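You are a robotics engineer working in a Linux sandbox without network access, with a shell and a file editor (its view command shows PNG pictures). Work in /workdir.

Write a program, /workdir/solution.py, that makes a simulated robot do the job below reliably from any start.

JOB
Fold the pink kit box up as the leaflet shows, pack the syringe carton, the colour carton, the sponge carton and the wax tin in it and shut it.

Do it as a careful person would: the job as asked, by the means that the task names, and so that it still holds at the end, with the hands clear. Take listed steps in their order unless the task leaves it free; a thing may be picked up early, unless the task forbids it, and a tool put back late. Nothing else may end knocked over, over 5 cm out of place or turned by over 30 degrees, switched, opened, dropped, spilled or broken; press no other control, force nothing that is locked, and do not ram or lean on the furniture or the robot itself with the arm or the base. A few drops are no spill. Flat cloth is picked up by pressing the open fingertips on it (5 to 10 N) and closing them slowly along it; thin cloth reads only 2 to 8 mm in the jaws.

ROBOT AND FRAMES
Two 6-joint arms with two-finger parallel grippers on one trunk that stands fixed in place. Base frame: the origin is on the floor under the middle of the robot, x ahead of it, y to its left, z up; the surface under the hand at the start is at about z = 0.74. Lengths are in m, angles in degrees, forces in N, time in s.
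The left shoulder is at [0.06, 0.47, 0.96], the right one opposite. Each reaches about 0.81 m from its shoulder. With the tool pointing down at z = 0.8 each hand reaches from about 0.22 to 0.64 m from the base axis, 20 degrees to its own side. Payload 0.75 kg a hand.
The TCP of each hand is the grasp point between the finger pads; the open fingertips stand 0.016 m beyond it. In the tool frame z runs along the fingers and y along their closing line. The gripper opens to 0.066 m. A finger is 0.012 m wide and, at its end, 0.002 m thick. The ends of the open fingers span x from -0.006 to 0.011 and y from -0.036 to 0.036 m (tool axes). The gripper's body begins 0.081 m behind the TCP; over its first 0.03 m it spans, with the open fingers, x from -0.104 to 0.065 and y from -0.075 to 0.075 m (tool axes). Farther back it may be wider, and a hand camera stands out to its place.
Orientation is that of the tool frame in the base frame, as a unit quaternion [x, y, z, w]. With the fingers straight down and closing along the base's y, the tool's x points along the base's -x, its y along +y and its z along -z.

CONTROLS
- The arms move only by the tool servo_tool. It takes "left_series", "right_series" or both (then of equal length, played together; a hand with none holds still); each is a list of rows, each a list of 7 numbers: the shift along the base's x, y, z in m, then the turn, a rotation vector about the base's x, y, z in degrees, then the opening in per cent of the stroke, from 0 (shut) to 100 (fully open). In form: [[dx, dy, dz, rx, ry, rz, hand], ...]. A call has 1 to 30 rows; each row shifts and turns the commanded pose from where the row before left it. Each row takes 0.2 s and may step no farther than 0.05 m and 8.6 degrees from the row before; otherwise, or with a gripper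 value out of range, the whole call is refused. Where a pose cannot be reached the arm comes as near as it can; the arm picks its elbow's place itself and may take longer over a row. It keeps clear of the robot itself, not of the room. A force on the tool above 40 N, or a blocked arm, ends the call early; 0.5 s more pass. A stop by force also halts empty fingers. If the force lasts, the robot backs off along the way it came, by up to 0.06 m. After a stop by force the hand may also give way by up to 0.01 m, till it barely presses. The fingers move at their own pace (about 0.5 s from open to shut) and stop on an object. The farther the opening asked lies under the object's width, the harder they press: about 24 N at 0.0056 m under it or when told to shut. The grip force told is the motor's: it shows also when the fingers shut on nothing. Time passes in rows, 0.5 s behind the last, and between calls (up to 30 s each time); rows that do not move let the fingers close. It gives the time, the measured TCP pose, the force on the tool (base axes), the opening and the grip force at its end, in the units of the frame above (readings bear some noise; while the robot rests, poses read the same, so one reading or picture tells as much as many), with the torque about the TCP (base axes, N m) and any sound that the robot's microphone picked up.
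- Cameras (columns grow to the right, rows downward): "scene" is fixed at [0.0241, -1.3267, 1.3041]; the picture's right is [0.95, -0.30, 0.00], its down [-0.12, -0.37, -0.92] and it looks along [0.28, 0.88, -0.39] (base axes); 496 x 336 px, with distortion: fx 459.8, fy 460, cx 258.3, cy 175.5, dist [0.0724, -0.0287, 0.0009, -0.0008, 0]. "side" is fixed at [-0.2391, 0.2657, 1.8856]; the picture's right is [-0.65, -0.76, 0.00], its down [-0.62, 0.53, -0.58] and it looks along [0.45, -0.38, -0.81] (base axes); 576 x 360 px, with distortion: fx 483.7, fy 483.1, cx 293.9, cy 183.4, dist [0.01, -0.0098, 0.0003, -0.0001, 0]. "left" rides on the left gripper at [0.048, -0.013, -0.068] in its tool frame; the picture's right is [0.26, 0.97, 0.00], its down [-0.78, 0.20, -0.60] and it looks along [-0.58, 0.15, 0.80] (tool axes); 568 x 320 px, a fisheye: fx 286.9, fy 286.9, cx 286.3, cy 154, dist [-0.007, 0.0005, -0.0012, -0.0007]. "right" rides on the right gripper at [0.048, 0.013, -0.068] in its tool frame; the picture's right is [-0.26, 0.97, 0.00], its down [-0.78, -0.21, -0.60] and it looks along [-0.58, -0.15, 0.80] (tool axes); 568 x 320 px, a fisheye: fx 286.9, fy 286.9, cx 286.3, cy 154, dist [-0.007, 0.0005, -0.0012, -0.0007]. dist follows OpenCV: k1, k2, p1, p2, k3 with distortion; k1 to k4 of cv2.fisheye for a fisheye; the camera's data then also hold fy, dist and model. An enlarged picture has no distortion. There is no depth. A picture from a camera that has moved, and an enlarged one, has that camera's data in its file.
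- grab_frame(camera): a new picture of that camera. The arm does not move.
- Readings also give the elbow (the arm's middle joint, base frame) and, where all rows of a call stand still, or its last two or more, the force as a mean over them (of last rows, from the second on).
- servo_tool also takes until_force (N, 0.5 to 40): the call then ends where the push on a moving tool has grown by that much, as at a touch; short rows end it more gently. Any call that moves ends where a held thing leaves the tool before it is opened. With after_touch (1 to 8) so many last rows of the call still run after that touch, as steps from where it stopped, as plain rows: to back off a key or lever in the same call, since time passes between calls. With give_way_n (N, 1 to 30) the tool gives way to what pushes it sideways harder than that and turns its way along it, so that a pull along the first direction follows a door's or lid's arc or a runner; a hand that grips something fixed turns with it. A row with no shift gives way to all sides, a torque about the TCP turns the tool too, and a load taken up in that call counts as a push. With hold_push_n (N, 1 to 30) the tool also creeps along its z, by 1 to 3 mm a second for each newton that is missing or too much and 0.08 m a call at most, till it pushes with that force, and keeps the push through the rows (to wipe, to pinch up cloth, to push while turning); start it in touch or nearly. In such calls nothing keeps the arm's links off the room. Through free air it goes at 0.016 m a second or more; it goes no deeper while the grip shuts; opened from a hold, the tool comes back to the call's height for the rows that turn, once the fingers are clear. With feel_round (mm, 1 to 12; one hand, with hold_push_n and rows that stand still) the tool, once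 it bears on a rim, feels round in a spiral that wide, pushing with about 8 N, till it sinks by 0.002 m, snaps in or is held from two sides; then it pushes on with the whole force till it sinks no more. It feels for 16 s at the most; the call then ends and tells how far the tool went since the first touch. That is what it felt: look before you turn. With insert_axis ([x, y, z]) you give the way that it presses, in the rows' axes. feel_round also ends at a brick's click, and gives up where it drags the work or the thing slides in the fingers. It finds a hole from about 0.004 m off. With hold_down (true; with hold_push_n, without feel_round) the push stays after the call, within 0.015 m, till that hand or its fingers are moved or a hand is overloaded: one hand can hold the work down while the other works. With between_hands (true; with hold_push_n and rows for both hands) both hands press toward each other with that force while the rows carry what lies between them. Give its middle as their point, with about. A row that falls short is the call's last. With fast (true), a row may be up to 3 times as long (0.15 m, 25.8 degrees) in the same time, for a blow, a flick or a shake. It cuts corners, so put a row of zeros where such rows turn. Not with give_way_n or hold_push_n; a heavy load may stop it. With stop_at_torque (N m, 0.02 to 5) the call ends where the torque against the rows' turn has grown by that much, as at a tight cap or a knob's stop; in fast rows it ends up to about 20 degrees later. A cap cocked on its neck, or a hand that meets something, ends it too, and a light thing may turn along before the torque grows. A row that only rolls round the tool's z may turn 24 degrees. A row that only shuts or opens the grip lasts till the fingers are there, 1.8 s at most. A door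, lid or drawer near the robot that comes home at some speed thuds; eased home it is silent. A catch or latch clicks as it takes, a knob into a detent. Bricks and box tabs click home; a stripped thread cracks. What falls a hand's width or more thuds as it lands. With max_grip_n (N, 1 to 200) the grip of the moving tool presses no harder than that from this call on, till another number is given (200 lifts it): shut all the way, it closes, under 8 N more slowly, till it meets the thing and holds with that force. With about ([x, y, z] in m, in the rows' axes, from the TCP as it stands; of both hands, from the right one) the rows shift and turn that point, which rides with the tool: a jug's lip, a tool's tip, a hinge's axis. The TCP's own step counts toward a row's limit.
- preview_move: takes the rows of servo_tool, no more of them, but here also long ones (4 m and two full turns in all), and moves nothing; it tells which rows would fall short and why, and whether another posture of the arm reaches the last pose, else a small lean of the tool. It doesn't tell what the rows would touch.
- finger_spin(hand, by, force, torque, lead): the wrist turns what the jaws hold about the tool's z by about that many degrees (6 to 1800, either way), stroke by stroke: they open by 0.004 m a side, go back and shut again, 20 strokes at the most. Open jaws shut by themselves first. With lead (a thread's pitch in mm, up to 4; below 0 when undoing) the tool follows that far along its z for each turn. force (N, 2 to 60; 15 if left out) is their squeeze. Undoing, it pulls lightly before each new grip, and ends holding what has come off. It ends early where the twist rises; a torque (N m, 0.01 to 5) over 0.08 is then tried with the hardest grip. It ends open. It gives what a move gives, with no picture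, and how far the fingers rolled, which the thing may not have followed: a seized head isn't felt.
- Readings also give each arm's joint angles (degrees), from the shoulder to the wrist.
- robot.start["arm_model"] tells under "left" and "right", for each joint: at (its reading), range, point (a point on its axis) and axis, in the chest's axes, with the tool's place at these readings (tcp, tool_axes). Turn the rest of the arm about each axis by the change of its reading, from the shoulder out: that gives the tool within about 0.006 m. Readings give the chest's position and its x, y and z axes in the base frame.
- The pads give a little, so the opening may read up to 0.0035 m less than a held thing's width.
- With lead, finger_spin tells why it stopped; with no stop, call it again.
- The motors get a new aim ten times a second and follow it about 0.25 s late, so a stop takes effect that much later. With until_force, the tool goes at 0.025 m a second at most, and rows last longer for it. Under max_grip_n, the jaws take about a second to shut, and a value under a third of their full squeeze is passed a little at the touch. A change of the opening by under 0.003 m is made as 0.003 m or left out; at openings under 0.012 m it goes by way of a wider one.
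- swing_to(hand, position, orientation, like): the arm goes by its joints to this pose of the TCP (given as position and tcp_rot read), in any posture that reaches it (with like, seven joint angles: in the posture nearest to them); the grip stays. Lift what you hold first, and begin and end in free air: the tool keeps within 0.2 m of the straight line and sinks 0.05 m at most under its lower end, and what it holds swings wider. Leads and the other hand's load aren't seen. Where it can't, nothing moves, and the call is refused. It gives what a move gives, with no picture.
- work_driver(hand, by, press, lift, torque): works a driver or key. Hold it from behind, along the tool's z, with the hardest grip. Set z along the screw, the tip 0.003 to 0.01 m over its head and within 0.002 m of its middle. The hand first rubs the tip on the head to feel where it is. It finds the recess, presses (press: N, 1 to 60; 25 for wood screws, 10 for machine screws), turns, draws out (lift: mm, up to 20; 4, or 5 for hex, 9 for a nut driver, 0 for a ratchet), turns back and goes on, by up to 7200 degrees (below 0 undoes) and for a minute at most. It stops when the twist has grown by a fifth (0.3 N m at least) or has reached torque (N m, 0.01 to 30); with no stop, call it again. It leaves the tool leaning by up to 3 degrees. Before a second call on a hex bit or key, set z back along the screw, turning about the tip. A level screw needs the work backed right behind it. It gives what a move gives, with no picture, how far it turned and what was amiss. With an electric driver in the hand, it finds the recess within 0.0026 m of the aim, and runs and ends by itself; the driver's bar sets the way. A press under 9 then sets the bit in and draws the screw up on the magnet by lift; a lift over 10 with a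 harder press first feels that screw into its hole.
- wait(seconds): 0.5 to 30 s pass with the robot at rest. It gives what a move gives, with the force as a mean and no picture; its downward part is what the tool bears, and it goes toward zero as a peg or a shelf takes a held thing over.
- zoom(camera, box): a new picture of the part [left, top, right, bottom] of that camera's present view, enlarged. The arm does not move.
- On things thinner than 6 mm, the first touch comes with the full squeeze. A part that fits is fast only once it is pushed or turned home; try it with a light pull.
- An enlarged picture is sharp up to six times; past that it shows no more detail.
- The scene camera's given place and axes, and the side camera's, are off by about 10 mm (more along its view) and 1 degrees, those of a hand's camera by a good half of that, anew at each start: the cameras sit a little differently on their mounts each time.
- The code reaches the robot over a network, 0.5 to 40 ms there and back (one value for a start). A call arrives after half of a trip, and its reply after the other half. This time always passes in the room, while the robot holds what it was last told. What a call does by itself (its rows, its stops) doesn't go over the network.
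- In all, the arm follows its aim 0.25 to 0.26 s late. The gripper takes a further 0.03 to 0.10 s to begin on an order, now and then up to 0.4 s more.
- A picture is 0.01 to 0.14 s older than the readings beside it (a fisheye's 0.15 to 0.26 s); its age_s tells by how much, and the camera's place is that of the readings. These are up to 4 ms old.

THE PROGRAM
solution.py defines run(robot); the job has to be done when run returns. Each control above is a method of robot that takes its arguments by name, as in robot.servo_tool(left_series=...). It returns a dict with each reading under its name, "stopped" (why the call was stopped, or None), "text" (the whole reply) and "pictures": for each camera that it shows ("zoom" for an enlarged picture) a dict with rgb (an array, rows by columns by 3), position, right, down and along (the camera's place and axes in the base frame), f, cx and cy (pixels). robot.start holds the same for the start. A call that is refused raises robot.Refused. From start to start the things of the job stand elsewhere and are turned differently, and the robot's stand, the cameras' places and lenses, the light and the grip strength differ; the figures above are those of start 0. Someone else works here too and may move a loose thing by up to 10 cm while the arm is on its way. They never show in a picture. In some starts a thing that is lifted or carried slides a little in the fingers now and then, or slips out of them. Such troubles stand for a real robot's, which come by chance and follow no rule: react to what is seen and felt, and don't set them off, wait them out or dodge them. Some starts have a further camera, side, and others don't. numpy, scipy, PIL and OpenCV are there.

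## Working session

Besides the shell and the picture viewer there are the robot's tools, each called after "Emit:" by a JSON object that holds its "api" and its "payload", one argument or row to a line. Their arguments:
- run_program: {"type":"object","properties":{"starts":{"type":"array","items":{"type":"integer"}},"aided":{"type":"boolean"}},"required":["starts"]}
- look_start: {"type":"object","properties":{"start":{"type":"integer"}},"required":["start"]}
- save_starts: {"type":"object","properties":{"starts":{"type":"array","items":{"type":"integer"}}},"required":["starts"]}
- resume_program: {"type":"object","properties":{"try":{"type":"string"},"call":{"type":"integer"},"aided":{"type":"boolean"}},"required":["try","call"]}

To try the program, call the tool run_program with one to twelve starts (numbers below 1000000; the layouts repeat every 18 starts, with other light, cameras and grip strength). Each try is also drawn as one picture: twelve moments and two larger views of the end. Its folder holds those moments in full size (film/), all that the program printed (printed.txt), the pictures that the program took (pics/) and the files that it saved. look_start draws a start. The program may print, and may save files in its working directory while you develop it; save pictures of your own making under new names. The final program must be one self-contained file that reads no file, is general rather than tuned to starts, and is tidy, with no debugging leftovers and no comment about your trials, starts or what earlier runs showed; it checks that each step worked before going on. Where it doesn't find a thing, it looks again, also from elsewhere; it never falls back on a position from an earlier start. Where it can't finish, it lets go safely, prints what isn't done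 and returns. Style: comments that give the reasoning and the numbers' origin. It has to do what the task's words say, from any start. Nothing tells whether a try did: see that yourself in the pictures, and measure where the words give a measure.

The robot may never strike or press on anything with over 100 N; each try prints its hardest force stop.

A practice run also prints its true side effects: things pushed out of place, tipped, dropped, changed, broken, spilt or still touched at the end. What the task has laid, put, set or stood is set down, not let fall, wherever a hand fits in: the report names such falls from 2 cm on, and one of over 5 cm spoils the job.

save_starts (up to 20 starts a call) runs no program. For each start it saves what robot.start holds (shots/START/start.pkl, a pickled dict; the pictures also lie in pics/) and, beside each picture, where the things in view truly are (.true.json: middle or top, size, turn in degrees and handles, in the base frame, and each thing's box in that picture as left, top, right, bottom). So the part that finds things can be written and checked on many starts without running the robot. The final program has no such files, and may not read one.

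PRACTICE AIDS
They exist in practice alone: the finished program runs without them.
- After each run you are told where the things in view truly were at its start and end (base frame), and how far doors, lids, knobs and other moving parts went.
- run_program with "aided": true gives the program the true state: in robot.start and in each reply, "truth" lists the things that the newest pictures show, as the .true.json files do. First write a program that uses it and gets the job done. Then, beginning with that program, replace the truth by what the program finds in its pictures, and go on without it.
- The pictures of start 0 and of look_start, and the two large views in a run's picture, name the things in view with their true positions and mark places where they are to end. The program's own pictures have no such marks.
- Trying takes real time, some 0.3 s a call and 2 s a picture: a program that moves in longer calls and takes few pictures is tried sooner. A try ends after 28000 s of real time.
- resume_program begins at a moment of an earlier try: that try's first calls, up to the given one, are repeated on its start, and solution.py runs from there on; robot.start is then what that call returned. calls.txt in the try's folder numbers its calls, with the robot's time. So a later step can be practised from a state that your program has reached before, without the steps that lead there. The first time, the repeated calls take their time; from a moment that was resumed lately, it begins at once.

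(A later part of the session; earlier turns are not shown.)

Emit:
{"api": "run_program", "payload": {
  "starts": [2],
  "aided": true
}}

```text
start 2: the program ran to its end; ended at 0 s after 8 calls; force stops 0; side effects: none; picture: runs/002_start2/film.png
truly, at the start (base frame, m): pink kit box middle [0.343, -0.167, 0.741], turned -150.0 degrees; syringe carton middle [0.519, 0.047, 0.749], turned -4.0 degrees; pink kit box inside top [0.343, -0.168, 0.743], turned -150.0 degrees; colour carton middle [0.516, 0.186, 0.749], turned -10.0 degrees; sponge carton middle [0.302, 0.185, 0.749], turned 41.0 degrees; wax tin middle [0.332, 0.087, 0.749], turned 174.0 degrees; pink kit box front wall middle [0.292, -0.08, 0.741], turned to -0.0 degrees (shut 90.0, open 0.0); pink kit box wall top middle [0.278, -0.057, 0.741], turned to -0.0 degrees (shut 90.0, open 0.0); pink kit box left front ear middle [0.39, -0.02, 0.741], turned to -0.0 degrees (shut 90.0, open 0.0); pink kit box inner wall middle [0.265, -0.034, 0.741], turned to 0.0 degrees (shut 90.0, open 0.0); pink kit box left side middle [0.442, -0.108, 0.741], turned to 0.0 degrees (shut 90.0, open 0.0); pink kit box right front ear middle [0.191, -0.137, 0.741], turned to -0.0 degrees (shut 90.0, open 0.0); pink kit box right side middle [0.243, -0.225, 0.741], turned to 0.0 degrees (shut 90.0, open 0.0); pink kit box back wall middle [0.393, -0.253, 0.741], turned to -0.0 degrees (shut 90.0, open 0.0); pink kit box left back ear middle [0.492, -0.195, 0.741], turned to 0.0 degrees (shut 90.0, open 0.0); pink kit box right back ear middle [0.294, -0.311, 0.741], turned to 0.0 degrees (shut 90.0, open 0.0)
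truly, at the end (base frame, m): pink kit box middle [0.343, -0.167, 0.741], turned -150.0 degrees; syringe carton middle [0.519, 0.047, 0.749], turned -4.0 degrees; pink kit box inside top [0.343, -0.168, 0.743], turned -150.0 degrees; colour carton middle [0.516, 0.186, 0.749], turned -10.0 degrees; sponge carton middle [0.302, 0.185, 0.749], turned 41.0 degrees; wax tin middle [0.332, 0.087, 0.749], turned 174.0 degrees; pink kit box front wall middle [0.292, -0.08, 0.741], turned to -0.0 degrees (shut 90.0, open 0.0); pink kit box wall top middle [0.278, -0.057, 0.741], turned to -0.0 degrees (shut 90.0, open 0.0); pink kit box left front ear middle [0.39, -0.02, 0.741], turned to -0.0 degrees (shut 90.0, open 0.0); pink kit box inner wall middle [0.265, -0.034, 0.741], turned to 0.0 degrees (shut 90.0, open 0.0); pink kit box left side middle [0.442, -0.108, 0.741], turned to 0.0 degrees (shut 90.0, open 0.0); pink kit box right front ear middle [0.191, -0.137, 0.741], turned to -0.0 degrees (shut 90.0, open 0.0); pink kit box right side middle [0.243, -0.225, 0.741], turned to 0.0 degrees (shut 90.0, open 0.0); pink kit box back wall middle [0.393, -0.253, 0.741], turned to -0.0 degrees (shut 90.0, open 0.0); pink kit box left back ear middle [0.492, -0.195, 0.741], turned to 0.0 degrees (shut 90.0, open 0.0); pink kit box right back ear middle [0.294, -0.311, 0.741], turned to 0.0 degrees (shut 90.0, open 0.0)
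truly, parts that move: pink kit box front wall turns from 90 (shut) to 0 (open) degrees: -0 at the start, -0 to -0 on the way, -0 at the end; pink kit box wall top turns from 90 (shut) to 0 (open) degrees: -0 at the start, -0 to -0 on the way, -0 at the end; pink kit box left front ear turns from 90 (shut) to 0 (open) degrees: -0 at the start, -0 to -0 on the way, -0 at the end; pink kit box inner wall turns from 90 (shut) to 0 (open) degrees: 0 at the start, 0 to 0 on the way, 0 at the end; pink kit box left side turns from 90 (shut) to 0 (open) degrees: 0 at the start, 0 to 0 on the way, 0 at the end; pink kit box right front ear turns from 90 (shut) to 0 (open) degrees: -0 at the start, -0 to -0 on the way, -0 at the end; pink kit box right side turns from 90 (shut) to 0 (open) degrees: 0 at the start, 0 to 0 on the way, 0 at the end; pink kit box back wall turns from 90 (shut) to 0 (open) degrees: -0 at the start, -0 to -0 on the way, -0 at the end
, 'now': -0.0, 'shut_open': [90.0, 0.0]}, {'name': 'pink kit box left front ear', 'centre': [0.39, -0.02, 0.741], 'handles': [[0.37, -0.005, 0.741]], 'moves': 'turns', 'axis': [0.86, 0.51, 0.0], 'pivot': [0.405, -0.045, 0.741], 'now': -0.0, 'shut_open': [90.0, 0.0]}, {'name': 'pink kit box inner wall', 'centre': [0.265, -0.034, 0.741], 'handles': [[0.257, -0.021, 0.741]], 'moves': 'turns', 'axis': [0.86, 0.51, 0.0], 'pivot': [0.277, -0.054, 0.741], 'now': 0.0, 'shut_open': [90.0, 0.0]}, {'name': 'pink kit box left side', 'centre': [0.442, -0.108, 0.741], 'moves': 'turns', 'axis': [0.51, -0.86, 0.0], 'pivot': [0.421, -0.12, 0.741], 'now': 0.0, 'shut_open': [90.0, 0.0]}, {'name': 'pink kit box right front ear', 'centre': [0.191, -0.137, 0.741], 'handles': [[0.184, -0.115, 0.741]], 'moves': 'turns', 'axis': [0.86, 0.51, 0.0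], 'pivot': [0.206, -0.162, 0.741], 'now': -0.0, 'shut_open': [90.0, 0.0]}, {'name': 'pink kit box right side', 'centre': [0.243, -0.225, 0.741], 'moves': 'turns', 'axis': [-0.51, 0.86, 0.0], 'pivot': [0.264, -0.213, 0.741], 'now': 0.0, 'shut_open': [90.0, 0.0]}, {'name': 'pink kit box back wall', 'centre': [0.393, -0.253, 0.741], 'moves': 'turns', 'axis': [-0.86, -0.51, 0.0], 'pivot': [0.381, -0.233, 0.741], 'now': -0.0, 'shut_open': [90.0, 0.0]}, {'name': 'pink kit box left back ear', 'centre': [0.492, -0.195, 0.741], 'handles': [[0.494, -0.217, 0.741]], 'moves': 'turns', 'axis': [-0.86, -0.51, 0.0], 'pivot': [0.479, -0.171, 0.741], 'now': 0.0, 'shut_open': [90.0, 0.0]}, {'name': 'pink kit box right back ear', 'centre': [0.294, -0.311, 0.741], 'handles': [[0.307, -0.326, 0.741]], 'moves': 'turns', 'axis': [-0.86, -0.51, 0.0], 'pivot': [0.28, -0.288, 0.741], 'now': 0.0, 'shut_open': [90.0, 0.0]}]
2.14 times; it has an f, cx and cy of its own
{'position': array([0.1012, 0.7111, 1.056 ]), 'right': array([-0.9455, -0.3257,  0.    ]), 'down': array([-0.0771,  0.2239, -0.9716]), 'along': array([ 0.3164, -0.9186, -0.2368]), 'f': 983.7, 'cx': 487.1, 'cy': 224.8, 'age_s': 0.071} (331, 496, 3)
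taken
['Refused', '__class__', '__delattr__', '__dict__', '__dir__', '__doc__', '__eq__', '__firstlineno__', '__format__', '__ge__', '__getattr__', '__getattribute__', '__getstate__', '__gt__', '__hash__', '__init__', '__init_subclass__', '__le__', '__lt__', '__module__', '__ne__', '__new__', '__reduce__', '__reduce_ex__', '__repr__', '__setattr__', '__sizeof__', '__static_attributes__', '__str__', '__subclasshook__', '__weakref__', '_answer', '_n', 'start']
```

```bash
cd /workdir; ls -R runs/002_start2; cat runs/002_start2/calls.txt; python3 - <<'E'
import cv2,glob,numpy as np
fs=sorted(glob.glob('runs/002_start2/pics/*zoom*.png'))
print(fs)
ims=[cv2.imread(f) for f in fs]
print([i.shape for i in ims])
def pad(i): 
    o=np.zeros((400,600,3),np.uint8); o[:i.shape[0],:i.shape[1]]=i; return o
g=np.vstack([np.hstack([pad(i) for i in ims[1:3]]),np.hstack([pad(i) for i in ims[3:5]])])
cv2.imwrite('v/a.png',cv2.resize(g,None,fx=1.5,fy=1.5,interpolation=cv2.INTER_CUBIC))
g=np.hstack([pad(i) for i in ims[5:7]])
cv2.imwrite('v/b.png',cv2.resize(g,None,fx=1.5,fy=1.5,interpolation=cv2.INTER_CUBIC))
E
```

```text
runs/002_start2:
calls.txt
film
film.png
pics
printed.txt
solution.py

runs/002_start2/film:
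00_0s.png
01_0s.png
02_0s.png
03_0s.png
04_0s.png
05_0s.png
06_0s.png
07_0s.png
08_0s.png
09_0s.png
10_0s.png
11_0s.png

runs/002_start2/pics:
000_left.json
000_left.png
000_right.json
000_right.png
000_scene.json
000_scene.png
000_side.json
000_side.png
001_zoom.json
001_zoom.png
002_zoom.json
002_zoom.png
003_zoom.json
003_zoom.png
004_zoom.json
004_zoom.png
005_zoom.json
005_zoom.png
006_zoom.json
006_zoom.png
007_zoom.json
007_zoom.png
008_side.json
008_side.png
1 0.0 s zoom
2 0.1 s zoom
3 0.1 s zoom
4 0.1 s zoom
5 0.1 s zoom
6 0.1 s zoom
7 0.2 s zoom
8 0.2 s grab_frame
['runs/002_start2/pics/001_zoom.png', 'runs/002_start2/pics/002_zoom.png', 'runs/002_start2/pics/003_zoom.png', 'runs/002_start2/pics/004_zoom.png', 'runs/002_start2/pics/005_zoom.png', 'runs/002_start2/pics/006_zoom.png', 'runs/002_start2/pics/007_zoom.png']
[(331, 496, 3), (331, 496, 3), (331, 496, 3), (331, 496, 3), (331, 496, 3), (331, 496, 3), (358, 576, 3)]
```

View /workdir/v/a.png

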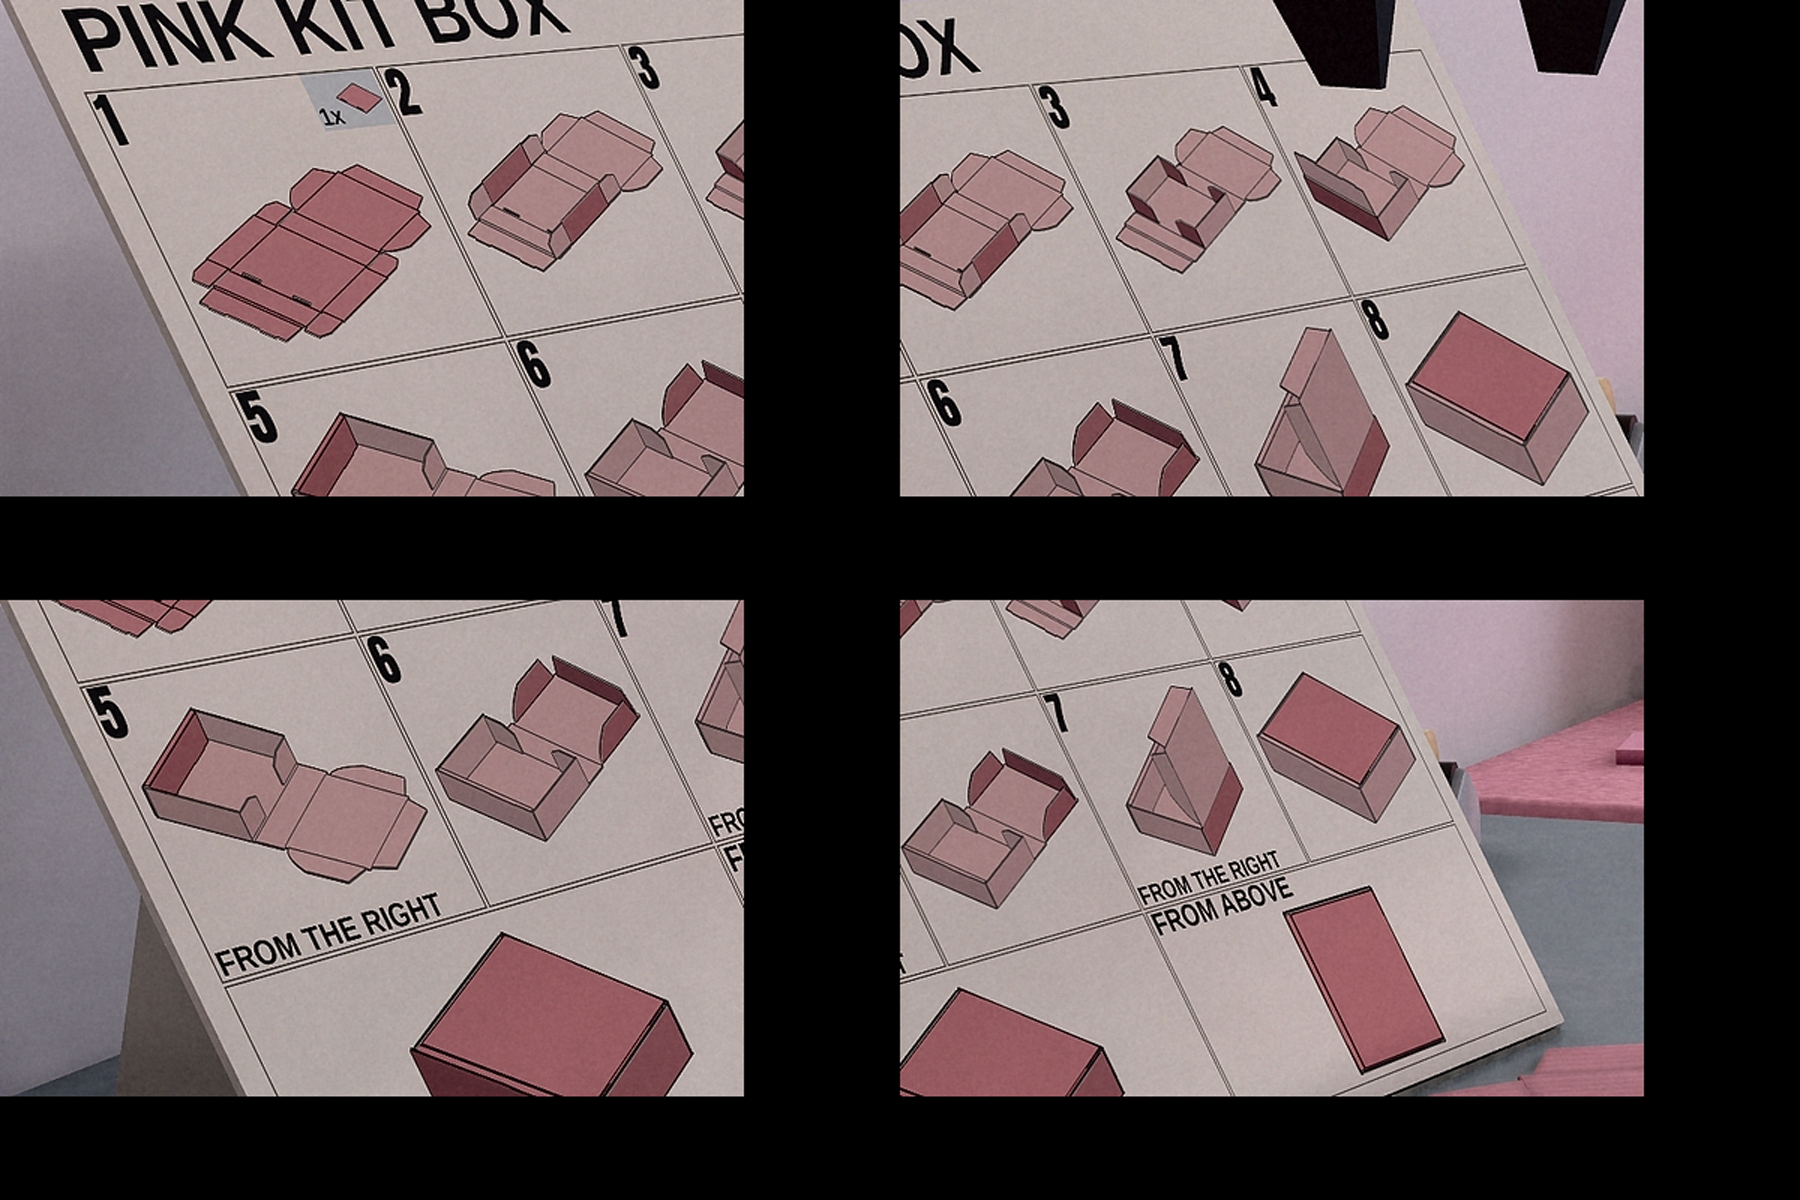

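View /workdir/v/b.png

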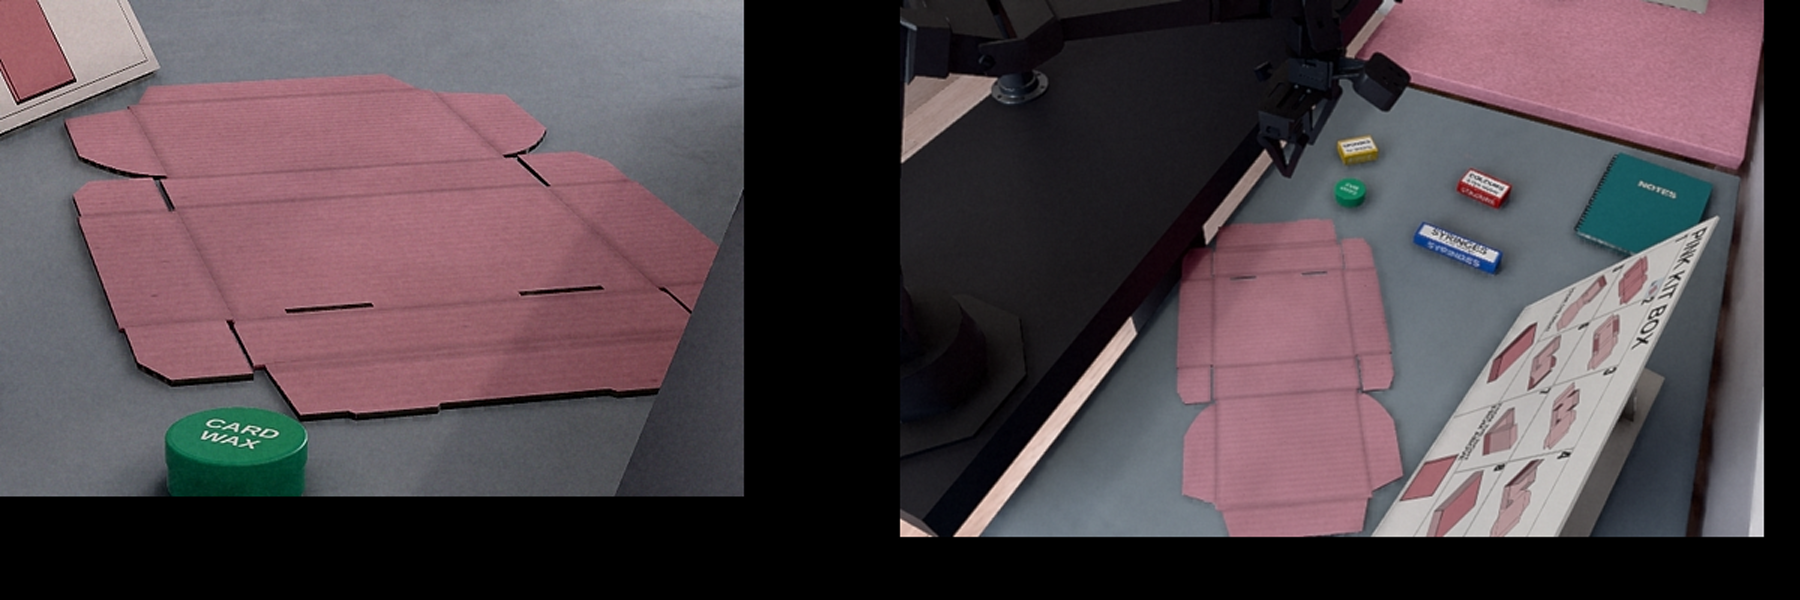

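```bash
cd /workdir; mkdir -p dev; cat > solution.py <<'E'
import numpy as np, json, pickle, time
from scipy.spatial.transform import Rotation as Rot
LOG=[]
def run(robot):
    cur={h:(np.array(robot.start[h+'_position']),Rot.from_quat(robot.start[h+'_tcp_rot'])) for h in('left','right')}
    def down(yaw=0,pitch=0,roll=0):
        return Rot.from_euler('z',yaw,degrees=True)*Rot.from_euler('y',pitch,degrees=True)*Rot.from_euler('x',roll,degrees=True)*Rot.from_quat([0,1,0,0])
    def go(h,p,R,g=100):
        p=np.array(p);p0,R0=cur[h]; d=p-p0; w=(R*R0.inv()).as_rotvec(degrees=True)
        n=int(max(np.linalg.norm(d)/0.03,np.linalg.norm(w)/8,1))+1
        t=time.time()
        r=robot.servo_tool(**{h+'_series':[[*map(float,d/n),*map(float,w/n),g]]*n})
        cur[h]=(p,R)
        print(h,'cmd',p,'err',np.round((np.array(r[h+'_position'])-p)*1000,1),np.round((Rot.from_quat(r[h+'_tcp_rot'])*R.inv()).as_rotvec(degrees=True),1),r[h+'_wrist_force'],r['stopped'],list(r['pictures']),round(time.time()-t,2),r['time_s'])
        return r
    def snap(cam,r,box=None):
        t=time.time()
        q=robot.grab_frame(camera=cam) if box is None else robot.zoom(camera=cam,box=box)
        LOG.append((cam,{k:v for k,v in r.items() if k!='pictures'},q))
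        print('pic',cam,list(q),round(time.time()-t,2))
    r=go('left',[0.35,0.3,1.0],down())
    print(r['text'])
    r=go('left',[0.35,0.3,1.0],down())
    r=go('right',[0.38,-0.15,1.0],down(0,36))
    snap('right',r)
    snap('right',r,[0,0,284,160]);snap('right',r,[284,0,568,160]);snap('right',r,[0,160,284,320]);snap('right',r,[284,160,568,320])
    r=go('right',[0.40,-0.15,1.08],down(0,36),0)
    snap('right',r)
    r=go('right',[0.40,-0.05,0.9],down(0,36),0)
    snap('right',r)
    snap('right',r,[184,100,384,212])
    r=go('right',[0.40,-0.25,0.9],down(0,36),100)
    snap('right',r)
    r=go('right',[0.40,0.1,0.85],down(0,0),100)
    snap('scene',r);snap('side',r)
    r=robot.preview_move(right_series=[[0,0.3,0,0,0,0,100],[0,0,0,60,0,0,100]])
    print(r)
    pickle.dump(LOG,open('log.pkl','wb'))
E
```

```text
(no output)
```

Emit:
{"api": "run_program", "payload": {
  "starts": [4],
  "aided": true
}}

```text
start 4: the program ran to its end; ended at 12 s after 19 calls; force stops 0; side effects: none; picture: runs/003_start4/film.png
truly, at the start (base frame, m): pink kit box middle [0.4, -0.085, 0.741], turned 175.0 degrees; syringe carton middle [0.437, 0.173, 0.749], turned -162.0 degrees; pink kit box inside top [0.4, -0.087, 0.743], turned 175.0 degrees; colour carton middle [0.324, 0.275, 0.749], turned -94.0 degrees; sponge carton middle [0.541, 0.097, 0.749], turned -90.0 degrees; wax tin middle [0.625, 0.196, 0.749], turned 97.0 degrees; pink kit box right side middle [0.285, -0.075, 0.741], turned to 0.0 degrees (shut 90.0, open 0.0); pink kit box right back ear middle [0.277, -0.174, 0.741], turned to 0.0 degrees (shut 90.0, open 0.0); pink kit box back wall middle [0.391, -0.185, 0.741], turned to -0.0 degrees (shut 90.0, open 0.0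); pink kit box front wall middle [0.409, 0.014, 0.741], turned to -0.0 degrees (shut 90.0, open 0.0); pink kit box right front ear middle [0.295, 0.027, 0.741], turned to -0.0 degrees (shut 90.0, open 0.0); pink kit box wall top middle [0.412, 0.041, 0.741], turned to -0.0 degrees (shut 90.0, open 0.0); pink kit box left side middle [0.515, -0.096, 0.741], turned to 0.0 degrees (shut 90.0, open 0.0); pink kit box inner wall middle [0.414, 0.068, 0.741], turned to 0.0 degrees (shut 90.0, open 0.0); pink kit box right lid wing middle [0.278, -0.274, 0.741], turned to 0.0 degrees (shut 90.0, open 0.0); pink kit box lid middle [0.383, -0.28, 0.741], turned to 0.0 degrees (shut 90.0, open 0.0)
truly, at the end (base frame, m): pink kit box middle [0.4, -0.085, 0.741], turned 175.0 degrees; syringe carton middle [0.437, 0.173, 0.749], turned -162.0 degrees; pink kit box inside top [0.4, -0.087, 0.743], turned 175.0 degrees; colour carton middle [0.324, 0.275, 0.749], turned -94.0 degrees; sponge carton middle [0.541, 0.097, 0.749], turned -90.0 degrees; wax tin middle [0.625, 0.196, 0.749], turned 97.0 degrees; pink kit box front wall middle [0.409, 0.014, 0.741], turned to -0.0 degrees (shut 90.0, open 0.0); pink kit box wall top middle [0.412, 0.041, 0.741], turned to -0.0 degrees (shut 90.0, open 0.0); pink kit box inner wall middle [0.414, 0.068, 0.741], turned to 0.0 degrees (shut 90.0, open 0.0); pink kit box right front ear middle [0.295, 0.027, 0.741], turned to -0.0 degrees (shut 90.0, open 0.0); pink kit box right side middle [0.285, -0.075, 0.741], turned to 0.0 degrees (shut 90.0, open 0.0); pink kit box left front ear middle [0.524, 0.006, 0.741], turned to -0.0 degrees (shut 90.0, open 0.0); pink kit box left side middle [0.515, -0.096, 0.741], turned to 0.0 degrees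 (shut 90.0, open 0.0); pink kit box back wall middle [0.391, -0.185, 0.741], turned to -0.0 degrees (shut 90.0, open 0.0); pink kit box right back ear middle [0.277, -0.174, 0.741], turned to 0.0 degrees (shut 90.0, open 0.0); pink kit box left back ear middle [0.506, -0.195, 0.741], turned to 0.0 degrees (shut 90.0, open 0.0)
truly, parts that move: pink kit box right side turns from 90 (shut) to 0 (open) degrees: 0 at the start, 0 to 0 on the way, 0 at the end; pink kit box right back ear turns from 90 (shut) to 0 (open) degrees: 0 at the start, 0 to 0 on the way, 0 at the end; pink kit box back wall turns from 90 (shut) to 0 (open) degrees: -0 at the start, -0 to -0 on the way, -0 at the end; pink kit box front wall turns from 90 (shut) to 0 (open) degrees: -0 at the start, -0 to -0 on the way, -0 at the end; pink kit box right front ear turns from 90 (shut) to 0 (open) degrees: -0 at the start, -0 to -0 on the way, -0 at the end; pink kit box wall top turns from 90 (shut) to 0 (open) degrees: -0 at the start, -0 to -0 on the way, -0 at the end; pink kit box left side turns from 90 (shut) to 0 (open) degrees: 0 at the start, 0 to 0 on the way, 0 at the end; pink kit box inner wall turns from 90 (shut) to 0 (open) degrees: 0 at the start, 0 to 0 on the way, 0 at the end
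e': 'colour carton', 'centre': [0.324, 0.275, 0.749], 'size': [0.072, 0.042, 0.019], 'yaw': -94.0, 'tilt': 0, 'foot_top_z': [0.74, 0.759]}, {'name': 'sponge carton', 'centre': [0.541, 0.097, 0.749], 'size': [0.056, 0.04, 0.019], 'yaw': -90.0, 'tilt': 0, 'foot_top_z': [0.74, 0.759]}, {'name': 'wax tin', 'centre': [0.625, 0.196, 0.749], 'size': [0.048, 0.048, 0.019], 'yaw': 97.0, 'tilt': 0, 'foot_top_z': [0.74, 0.759]}, {'name': 'pink kit box front wall', 'centre': [0.409, 0.014, 0.741], 'moves': 'turns', 'axis': [1.0, -0.09, 0.0], 'pivot': [0.407, -0.009, 0.741], 'now': -0.0, 'shut_open': [90.0, 0.0]}, {'name': 'pink kit box wall top', 'centre': [0.412, 0.041, 0.741], 'moves': 'turns', 'axis': [1.0, -0.09, 0.0], 'pivot': [0.411, 0.038, 0.741], 'now': -0.0, 'shut_open': [90.0, 0.0]}, {'name': 'pink kit box inner wall', 'centre': [0.414, 0.068, 0.741], 'handles': [[0.415, 0.083, 0.741]], 'moves': 'turns', 'axis': [1.0, -0.09, 0.0], 'pivot': [0.412, 0.044, 0.741], 'now': 0.0, 'shut_open': [90.0, 0.0]}, {'name': 'pink kit box right front ear', 'centre': [0.295, 0.027, 0.741], 'handles': [[0.301, 0.049, 0.741]], 'moves': 'turns', 'axis': [1.0, -0.09, 0.0], 'pivot': [0.291, -0.002, 0.741], 'now': -0.0, 'shut_open': [90.0, 0.0]}, {'name': 'pink kit box right side', 'centre': [0.285, -0.075, 0.741], 'moves': 'turns', 'axis': [0.09, 1.0, 0.0], 'pivot': [0.309, -0.077, 0.741], 'now': 0.0, 'shut_open': [90.0, 0.0]}, {'name': 'pink kit box left front ear', 'centre': [0.524, 0.006, 0.741], 'handles': [[0.516, 0.03, 0.741]], 'moves': 'turns', 'axis': [1.0, -0.09, 0.0], 'pivot': [0.522, -0.023, 0.741], 'now': -0.0, 'shut_open': [90.0, 0.0]}, {'name': 'pink kit box left side', 'centre': [0.515, -0.096, 0.741], 'moves': 'turns', 'axis': [-0.09, -1.0, 0.0], 'pivot': [0.491, -0.094, 0.741],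 'now': 0.0, 'shut_open': [90.0, 0.0]}, {'name': 'pink kit box back wall', 'centre': [0.391, -0.185, 0.741], 'moves': 'turns', 'axis': [-1.0, 0.09, 0.0], 'pivot': [0.393, -0.162, 0.741], 'now': -0.0, 'shut_open': [90.0, 0.0]}, {'name': 'pink kit box right back ear', 'centre': [0.277, -0.174, 0.741], 'handles': [[0.279, -0.195, 0.741]], 'moves': 'turns', 'axis': [-1.0, 0.09, 0.0], 'pivot': [0.278, -0.148, 0.741], 'now': 0.0, 'shut_open': [90.0, 0.0]}, {'name': 'pink kit box left back ear', 'centre': [0.506, -0.195, 0.741], 'handles': [[0.494, -0.214, 0.741]], 'moves': 'turns', 'axis': [-1.0, 0.09, 0.0], 'pivot': [0.509, -0.169, 0.741], 'now': 0.0, 'shut_open': [90.0, 0.0]}], 'pictures': {}}
```

```bash
cd /workdir; cut -c1-260 runs/003_start4/printed.txt | head -60; ls runs/003_start4 runs/003_start4/pics | tr '\n' ' '; cat > dev/mont.py <<'E'
import sys,cv2,numpy as np
def mont(fs,out,cols=3,scale=1.0,gamma=1.0):
    ims=[cv2.imread(f) if isinstance(f,str) else f for f in fs]
    H=max(i.shape[0] for i in ims);W=max(i.shape[1] for i in ims)
    T=[]
    for f,i in zip(fs,ims):
        o=np.zeros((H,W,3),np.uint8);o[:i.shape[0],:i.shape[1]]=(255*(i/255.)**gamma).astype(np.uint8)
        if isinstance(f,str): cv2.putText(o,f.split('/')[-1][:-4],(3,14),0,0.5,(0,255,255),1)
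        T.append(o)
    while len(T)%cols:T.append(np.zeros((H,W,3),np.uint8))
    g=np.vstack([np.hstack(T[i:i+cols]) for i in range(0,len(T),cols)])
    cv2.imwrite(out,cv2.resize(g,None,fx=scale,fy=scale,interpolation=cv2.INTER_AREA if scale<1 else cv2.INTER_CUBIC))
if __name__=='__main__':
    mont(sys.argv[4:],'/workdir/v/m.png',int(sys.argv[1]),float(sys.argv[2]),float(sys.argv[3]))
E
python3 dev/mont.py 3 1 0.7 $(ls runs/003_start4/pics/*.png | grep -v 000_)
```

```text
left cmd [0.35 0.3  1.  ] err [ 2.  -2.1  0.5] [0.2 0.5 0. ] [2.9, -1.1, 0.0] None [] 0.45 1.1
time_s: 1.1
left_position: [0.352, 0.2979, 1.0005]
left_tcp_rot: [0.0, 1.0, 0.002, -0.004]
left_wrist_force: [2.9, -1.1, 0.0]
left_moment: [-0.01, -0.02, -0.01]
left_gripper_width: 0.0659
left_grip_force: 0.1
left_joint angles: [30.5, -2.4, 0.0, 104.3, 0.0, 78.6, 30.4]
left_elbow: [0.1, 0.4459, 1.262]
right_position: [0.3389, -0.0976, 0.9706]
right_tcp_rot: [-0.002, 1.0, -0.009, -0.006]
right_wrist_force: [0.7, 0.8, 0.0]
right_moment: [0.03, 0.01, 0.0]
right_gripper_width: 0.0659
right_grip_force: 0.0
right_joint angles: [53.2, 23.1, 0.0, 75.1, 0.0, 83.1, 52.9]
right_elbow: [0.1628, -0.3319, 1.2129]
left joints allow a turn about the tool's z of: [200.0, -140.0]
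chest position: [0.0002, -0.0001, 0.96]
chest axes: [[1.0, 0.0, 0.0], [0.0, 1.0, 0.0], [0.0, 0.0, 1.0]]
left cmd [0.35 0.3  1.  ] err [ 1.2 -1.4  0.5] [ 0.2  0.3 -0.1] [1.8, -1.1, 1.3] None [] 0.32 2.1
right cmd [ 0.38 -0.15  1.  ] err [0.4 0.9 2.1] [-0.1 -0.5 -0.4] [-2.3, -3.0, -0.8] None [] 0.56 3.6
pic right ['stopped', 'text', 'taken', 'truth', 'pictures'] 0.64
pic right ['stopped', 'text', '0.91 times; it has an f, cx and cy of its own', 'truth', 'pictures'] 0.56
pic right ['stopped', 'text', '0.91 times; it has an f, cx and cy of its own', 'truth', 'pictures'] 0.48
pic right ['stopped', 'text', '0.93 times; it has an f, cx and cy of its own', 'truth', 'pictures'] 0.52
pic right ['stopped', 'text', '0.92 times; it has an f, cx and cy of its own', 'truth', 'pictures'] 0.49
right cmd [ 0.4  -0.15  1.08] err [-16.8   2.1 -59.8] [ 0.4 -0.4 -0.4] [-3.7, -3.3, -1.4] None [] 0.47 5.1
pic right ['stopped', 'text', 'taken', 'truth', 'pictures'] 0.58
right cmd [ 0.4  -0.05  0.9 ] err [-15.2  -6.6 -44.6] [ 0.7 -0.9 -0.9] [-4.5, -4.9, 1.8] None [] 0.73 7.0
pic right ['stopped', 'text', 'taken', 'truth', 'pictures'] 0.51
pic right ['stopped', 'text', '2.68 times; it has an f, cx and cy of its own', 'truth', 'pictures'] 0.44
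right cmd [ 0.4  -0.25  0.9 ] err [-19.2  -6.3 -57. ] [-0.   0.7 -1.2] [2.2, 1.3, -0.6] None [] 0.76 9.1
pic right ['stopped', 'text', 'taken', 'truth', 'pictures'] 0.53
right cmd [0.4  0.1  0.85] err [-20.  -74.9 -48. ] [ 0.2  6.4 -0.1] [-2.5, -3.9, 1.5] None [] 0.94 11.7
pic scene ['stopped', 'text', 'taken', 'truth', 'pictures'] 0.42
pic side ['stopped', 'text', 'taken', 'truth', 'pictures'] 0.39
{'stopped': None, 'text': 'right hand would fall short: row 1, 2 (row 1: joint 2 at its end (1 is at the shoulder); short by 0.299 m and 0.0 degrees; no clear posture reaches the last pose from here)', 'right hand would fall short': 'row 1, 2 (row 1: joint 2 a
runs/003_start4: calls.txt film film.png log.pkl pics printed.txt solution.py  runs/003_start4/pics: 000_left.json 000_left.png 000_right.json 000_right.png 000_scene.json 000_scene.png 000_side.json 000_side.png 004_right.json 004_right.png 005_zoom.json 005_zoom.png 006_zoom.json 006_zoom.png 007_zoom.json 007_zoom.png 008_zoom.json 008_zoom.png 011_right.json 011_right.png 013_right.json 013_right.png 014_zoom.json 014_zoom.png 016_right.json 016_right.png 019_scene.json 019_scene.png 020_side.json 020_side.png 
```

View /workdir/v/m.png

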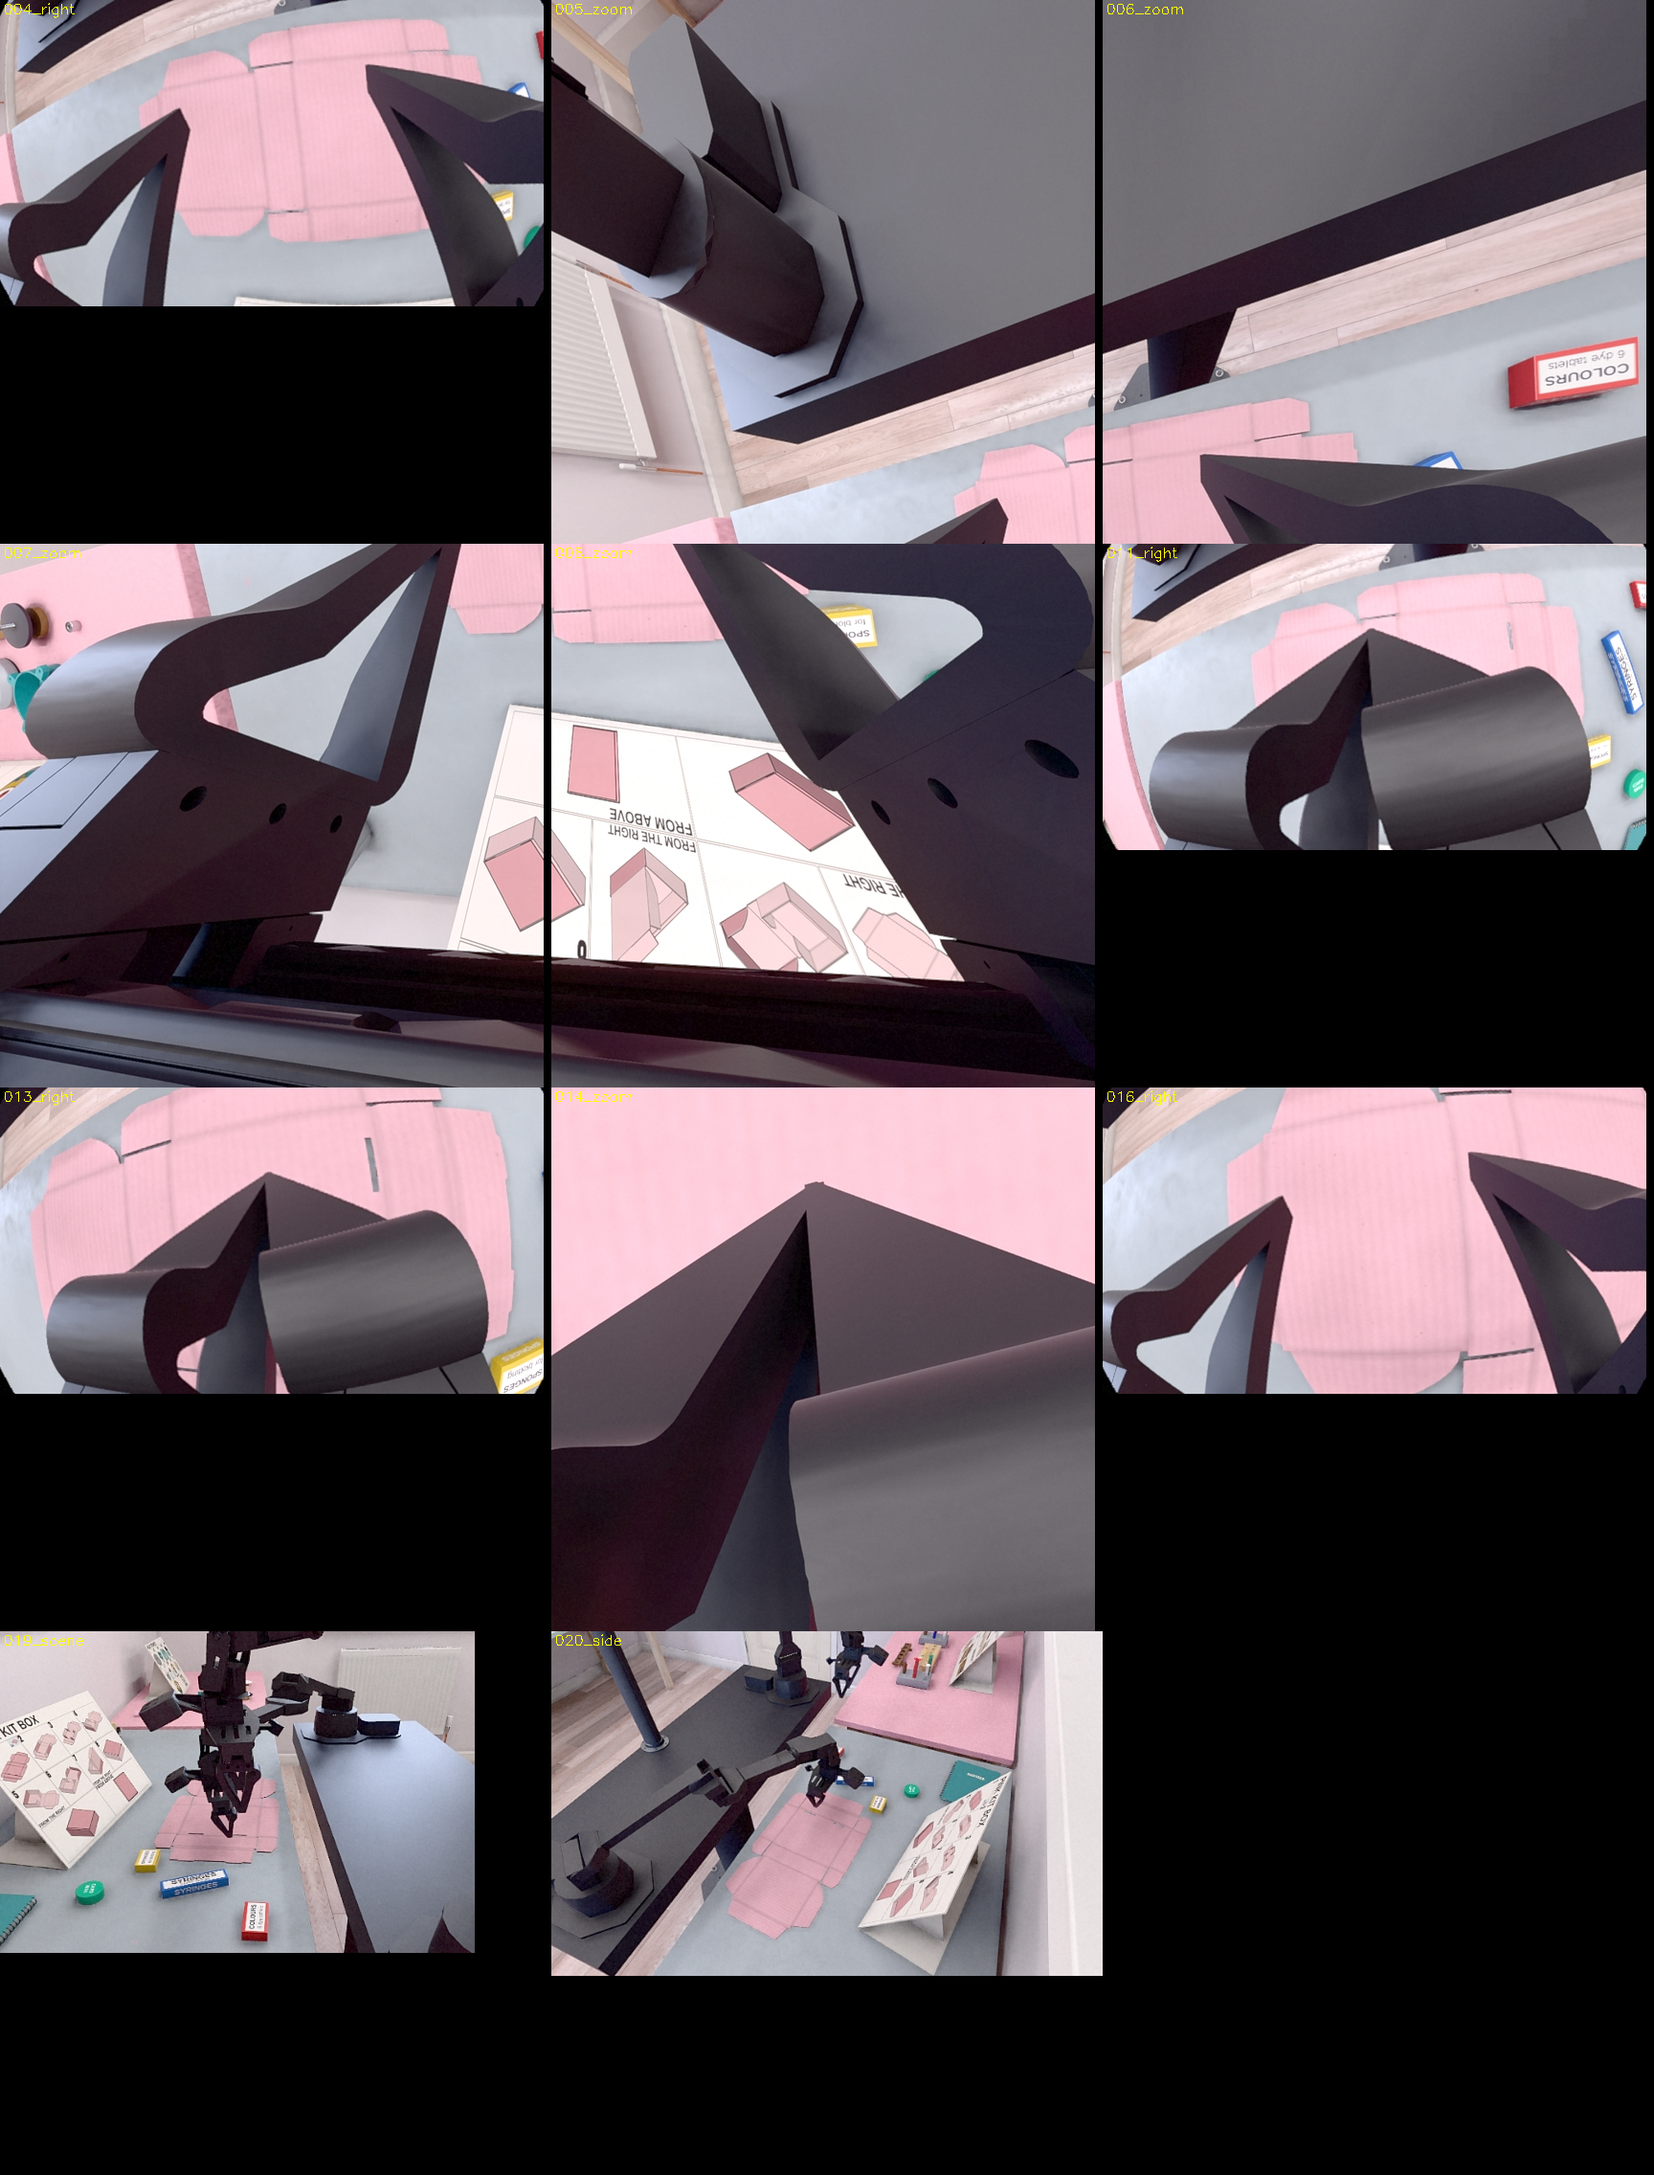

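```bash
cd /workdir; cat > dev/geo0.py <<'E'
import json,glob,pickle,numpy as np
from collections import defaultdict
from scipy.optimize import least_squares
D=[]
for s in range(18):
    T={}
    for f in glob.glob(f'shots/{s}/pics/*.true.json'):
        for t in json.load(open(f))['things']: T[t['name']]=t
    D.append(T)
L=pickle.load(open('runs/003_start4/log.pkl','rb'))
for c,r,q in L:
    for src in (r,q):
        for t in src.get('truth',[]): D[4].setdefault(t['name'],t)
pts=[]
for T in D:
    P={('c','box'):T['pink kit box']['centre'][:2],('c','inside'):T['pink kit box inside']['top'][:2]}
    for n,t in T.items():
        if 'pivot' in t:
            n=n[13:];P[('c',n)]=t['centre'][:2];P[('p',n)]=t['pivot'][:2]
            if 'handles' in t:P[('h',n)]=t['handles'][0][:2]
    pts.append(P)
keys=sorted({k for P in pts for k in P},key=lambda k:(k[1],k[0]))
pose=np.array([[*T['pink kit box']['centre'][:2],np.radians(T['pink kit box']['yaw']-180)] for T in D])
def R(a):return np.array([[np.cos(a),-np.sin(a)],[np.sin(a),np.cos(a)]])
for it in range(20):
    M={k:np.mean([R(-p[2])@(np.array(P[k])-p[:2]) for P,p in zip(pts,pose) if k in P],0) for k in keys}
    for i,P in enumerate(pts):
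        pose[i]=least_squares(lambda p:np.concatenate([R(p[2])@M[k]+p[:2]-P[k] for k in P]),pose[i]).x
for k in keys: print(k,np.round(M[k]*1000,1),sum(k in P for P in pts))
print(np.round(np.c_[pose[:,:2],(np.degrees(pose[:,2])+180)%360-180],4))
np.save('dev/truepose.npy',pose)
for s in (0,1,2):
    d=pickle.load(open(f'shots/{s}/start.pkl','rb'))
    print({c:(p['rgb'].shape,p['f'],p['cx'],p['cy'],p['dist'].tolist()) for c,p in d['pictures'].items() if c in('left','right')})
E
python3 dev/geo0.py; cat runs/003_start4/pics/00[45]*.json; grep -a 'would fall' runs/003_start4/printed.txt | cut -c1-400
```

```text
('c', 'back wall') [  -0.2 -100.3] 18
('p', 'back wall') [ -0.2 -76.6] 18
('c', 'box') [0. 0.] 18
('c', 'front wall') [  0.  100.3] 17
('p', 'front wall') [-0.  76.5] 17
('c', 'inner wall') [  0.  153.7] 16
('h', 'inner wall') [1.000e-01 1.687e+02] 16
('p', 'inner wall') [1.000e-01 1.304e+02] 16
('c', 'inside') [-0.1 -1.7] 18
('c', 'left back ear') [114.8 -99.8] 12
('h', 'left back ear') [ 105.2 -119.9] 12
('p', 'left back ear') [115.7 -73.4] 12
('c', 'left front ear') [115.1 102.4] 14
('h', 'left front ear') [105.4 125. ] 14
('p', 'left front ear') [115.7  73.1] 14
('c', 'left lid wing') [ 104.8 -198.1] 4
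('h', 'left lid wing') [ 117.8 -209.2] 4
('p', 'left lid wing') [  86.7 -195.4] 4
('c', 'left side') [ 1.151e+02 -1.000e-01] 15
('p', 'left side') [91.5 -0.2] 15
('c', 'lid') [  -0.3 -195.3] 7
('p', 'lid') [  -0.2 -123.6] 7
('c', 'lid flap') [  -0.3 -285.6] 2
('h', 'lid flap') [  -0.7 -297.5] 2
('p', 'lid flap') [  -0.4 -266.9] 2
('c', 'right back ear') [-115.   -99.6] 17
('h', 'right back ear') [-111.  -119.6] 17
('p', 'right back ear') [-115.9  -73.2] 17
('c', 'right front ear') [-115.   102.4] 15
('h', 'right front ear') [-110.8  125.3] 15
('p', 'right front ear') [-115.8   73.4] 15
('c', 'right lid wing') [-105.2 -198.4] 10
('h', 'right lid wing') [-118.3 -209. ] 10
('p', 'right lid wing') [ -87.3 -195.3] 10
('c', 'right side') [-1.153e+02  1.000e-01] 17
('p', 'right side') [-91.6   0. ] 17
('c', 'wall top') [-1.000e-01  1.271e+02] 17
('p', 'wall top') [  0.  123.7] 17
[[  0.414   -0.2648 -20.8416]
 [  0.3829  -0.1987   1.7856]
 [  0.3426  -0.1666  30.4377]
 [  0.4364  -0.1364  -8.7687]
 [  0.4002  -0.0854  -5.0903]
 [  0.3516  -0.1103  -8.4025]
 [  0.4197  -0.2248  30.331 ]
 [  0.4526  -0.033   -0.3494]
 [  0.3125  -0.0793  13.3742]
 [  0.3144  -0.1114 -12.3898]
 [  0.4804  -0.1544  10.923 ]
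 [  0.4228  -0.326   10.0658]
 [  0.2637  -0.1834   9.6822]
 [  0.3206  -0.2651  -4.6936]
 [  0.3838  -0.12     7.0344]
 [  0.4621  -0.2048 -14.9922]
 [  0.5187  -0.2446   6.622 ]
 [  0.3591  -0.2924 -20.7878]]
{'right': ((320, 568, 3), 286.9, 286.3, 154.0, [-0.007, 0.0005, -0.0012, -0.0007]), 'left': ((320, 568, 3), 286.9, 286.3, 154.0, [-0.007, 0.0005, -0.0012, -0.0007])}
{'right': ((320, 568, 3), 286.9, 286.3, 154.0, [-0.007, 0.0005, -0.0012, -0.0007]), 'left': ((320, 568, 3), 286.9, 286.3, 154.0, [-0.007, 0.0005, -0.0012, -0.0007])}
{'right': ((320, 568, 3), 286.9, 286.3, 154.0, [-0.007, 0.0005, -0.0012, -0.0007]), 'left': ((320, 568, 3), 286.9, 286.3, 154.0, [-0.007, 0.0005, -0.0012, -0.0007])}
{"position": [0.3814, -0.1367, 1.0856], "right": [0.2139, 0.965, -0.1512], "down": [0.9769, -0.2111, 0.0347], "along": [0.0015, -0.1552, -0.9879], "f": 286.9, "cx": 286.3, "cy": 154.0, "fy": 286.9, "dist": [-0.007, 0.0005, -0.0012, -0.0007], "model": "fisheye", "age_s": 0.243}{"position": [0.3814, -0.1366, 1.086], "right": [0.2131, 0.9653, -0.1507], "down": [0.977, -0.2105, 0.0336], "along": [0.0008, -0.1544, -0.988], "f": 260.9, "cx": 559.2, "cy": 559.2, "age_s": 0.26}{'stopped': None, 'text': 'right hand would fall short: row 1, 2 (row 1: joint 2 at its end (1 is at the shoulder); short by 0.299 m and 0.0 degrees; no clear posture reaches the last pose from here)', 'right hand would fall short': 'row 1, 2 (row 1: joint 2 at its end (1 is at the shoulder); short by 0.299 m and 0.0 degrees; no clear posture reaches the last pose from here)', 'truth': [{'name': '
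```

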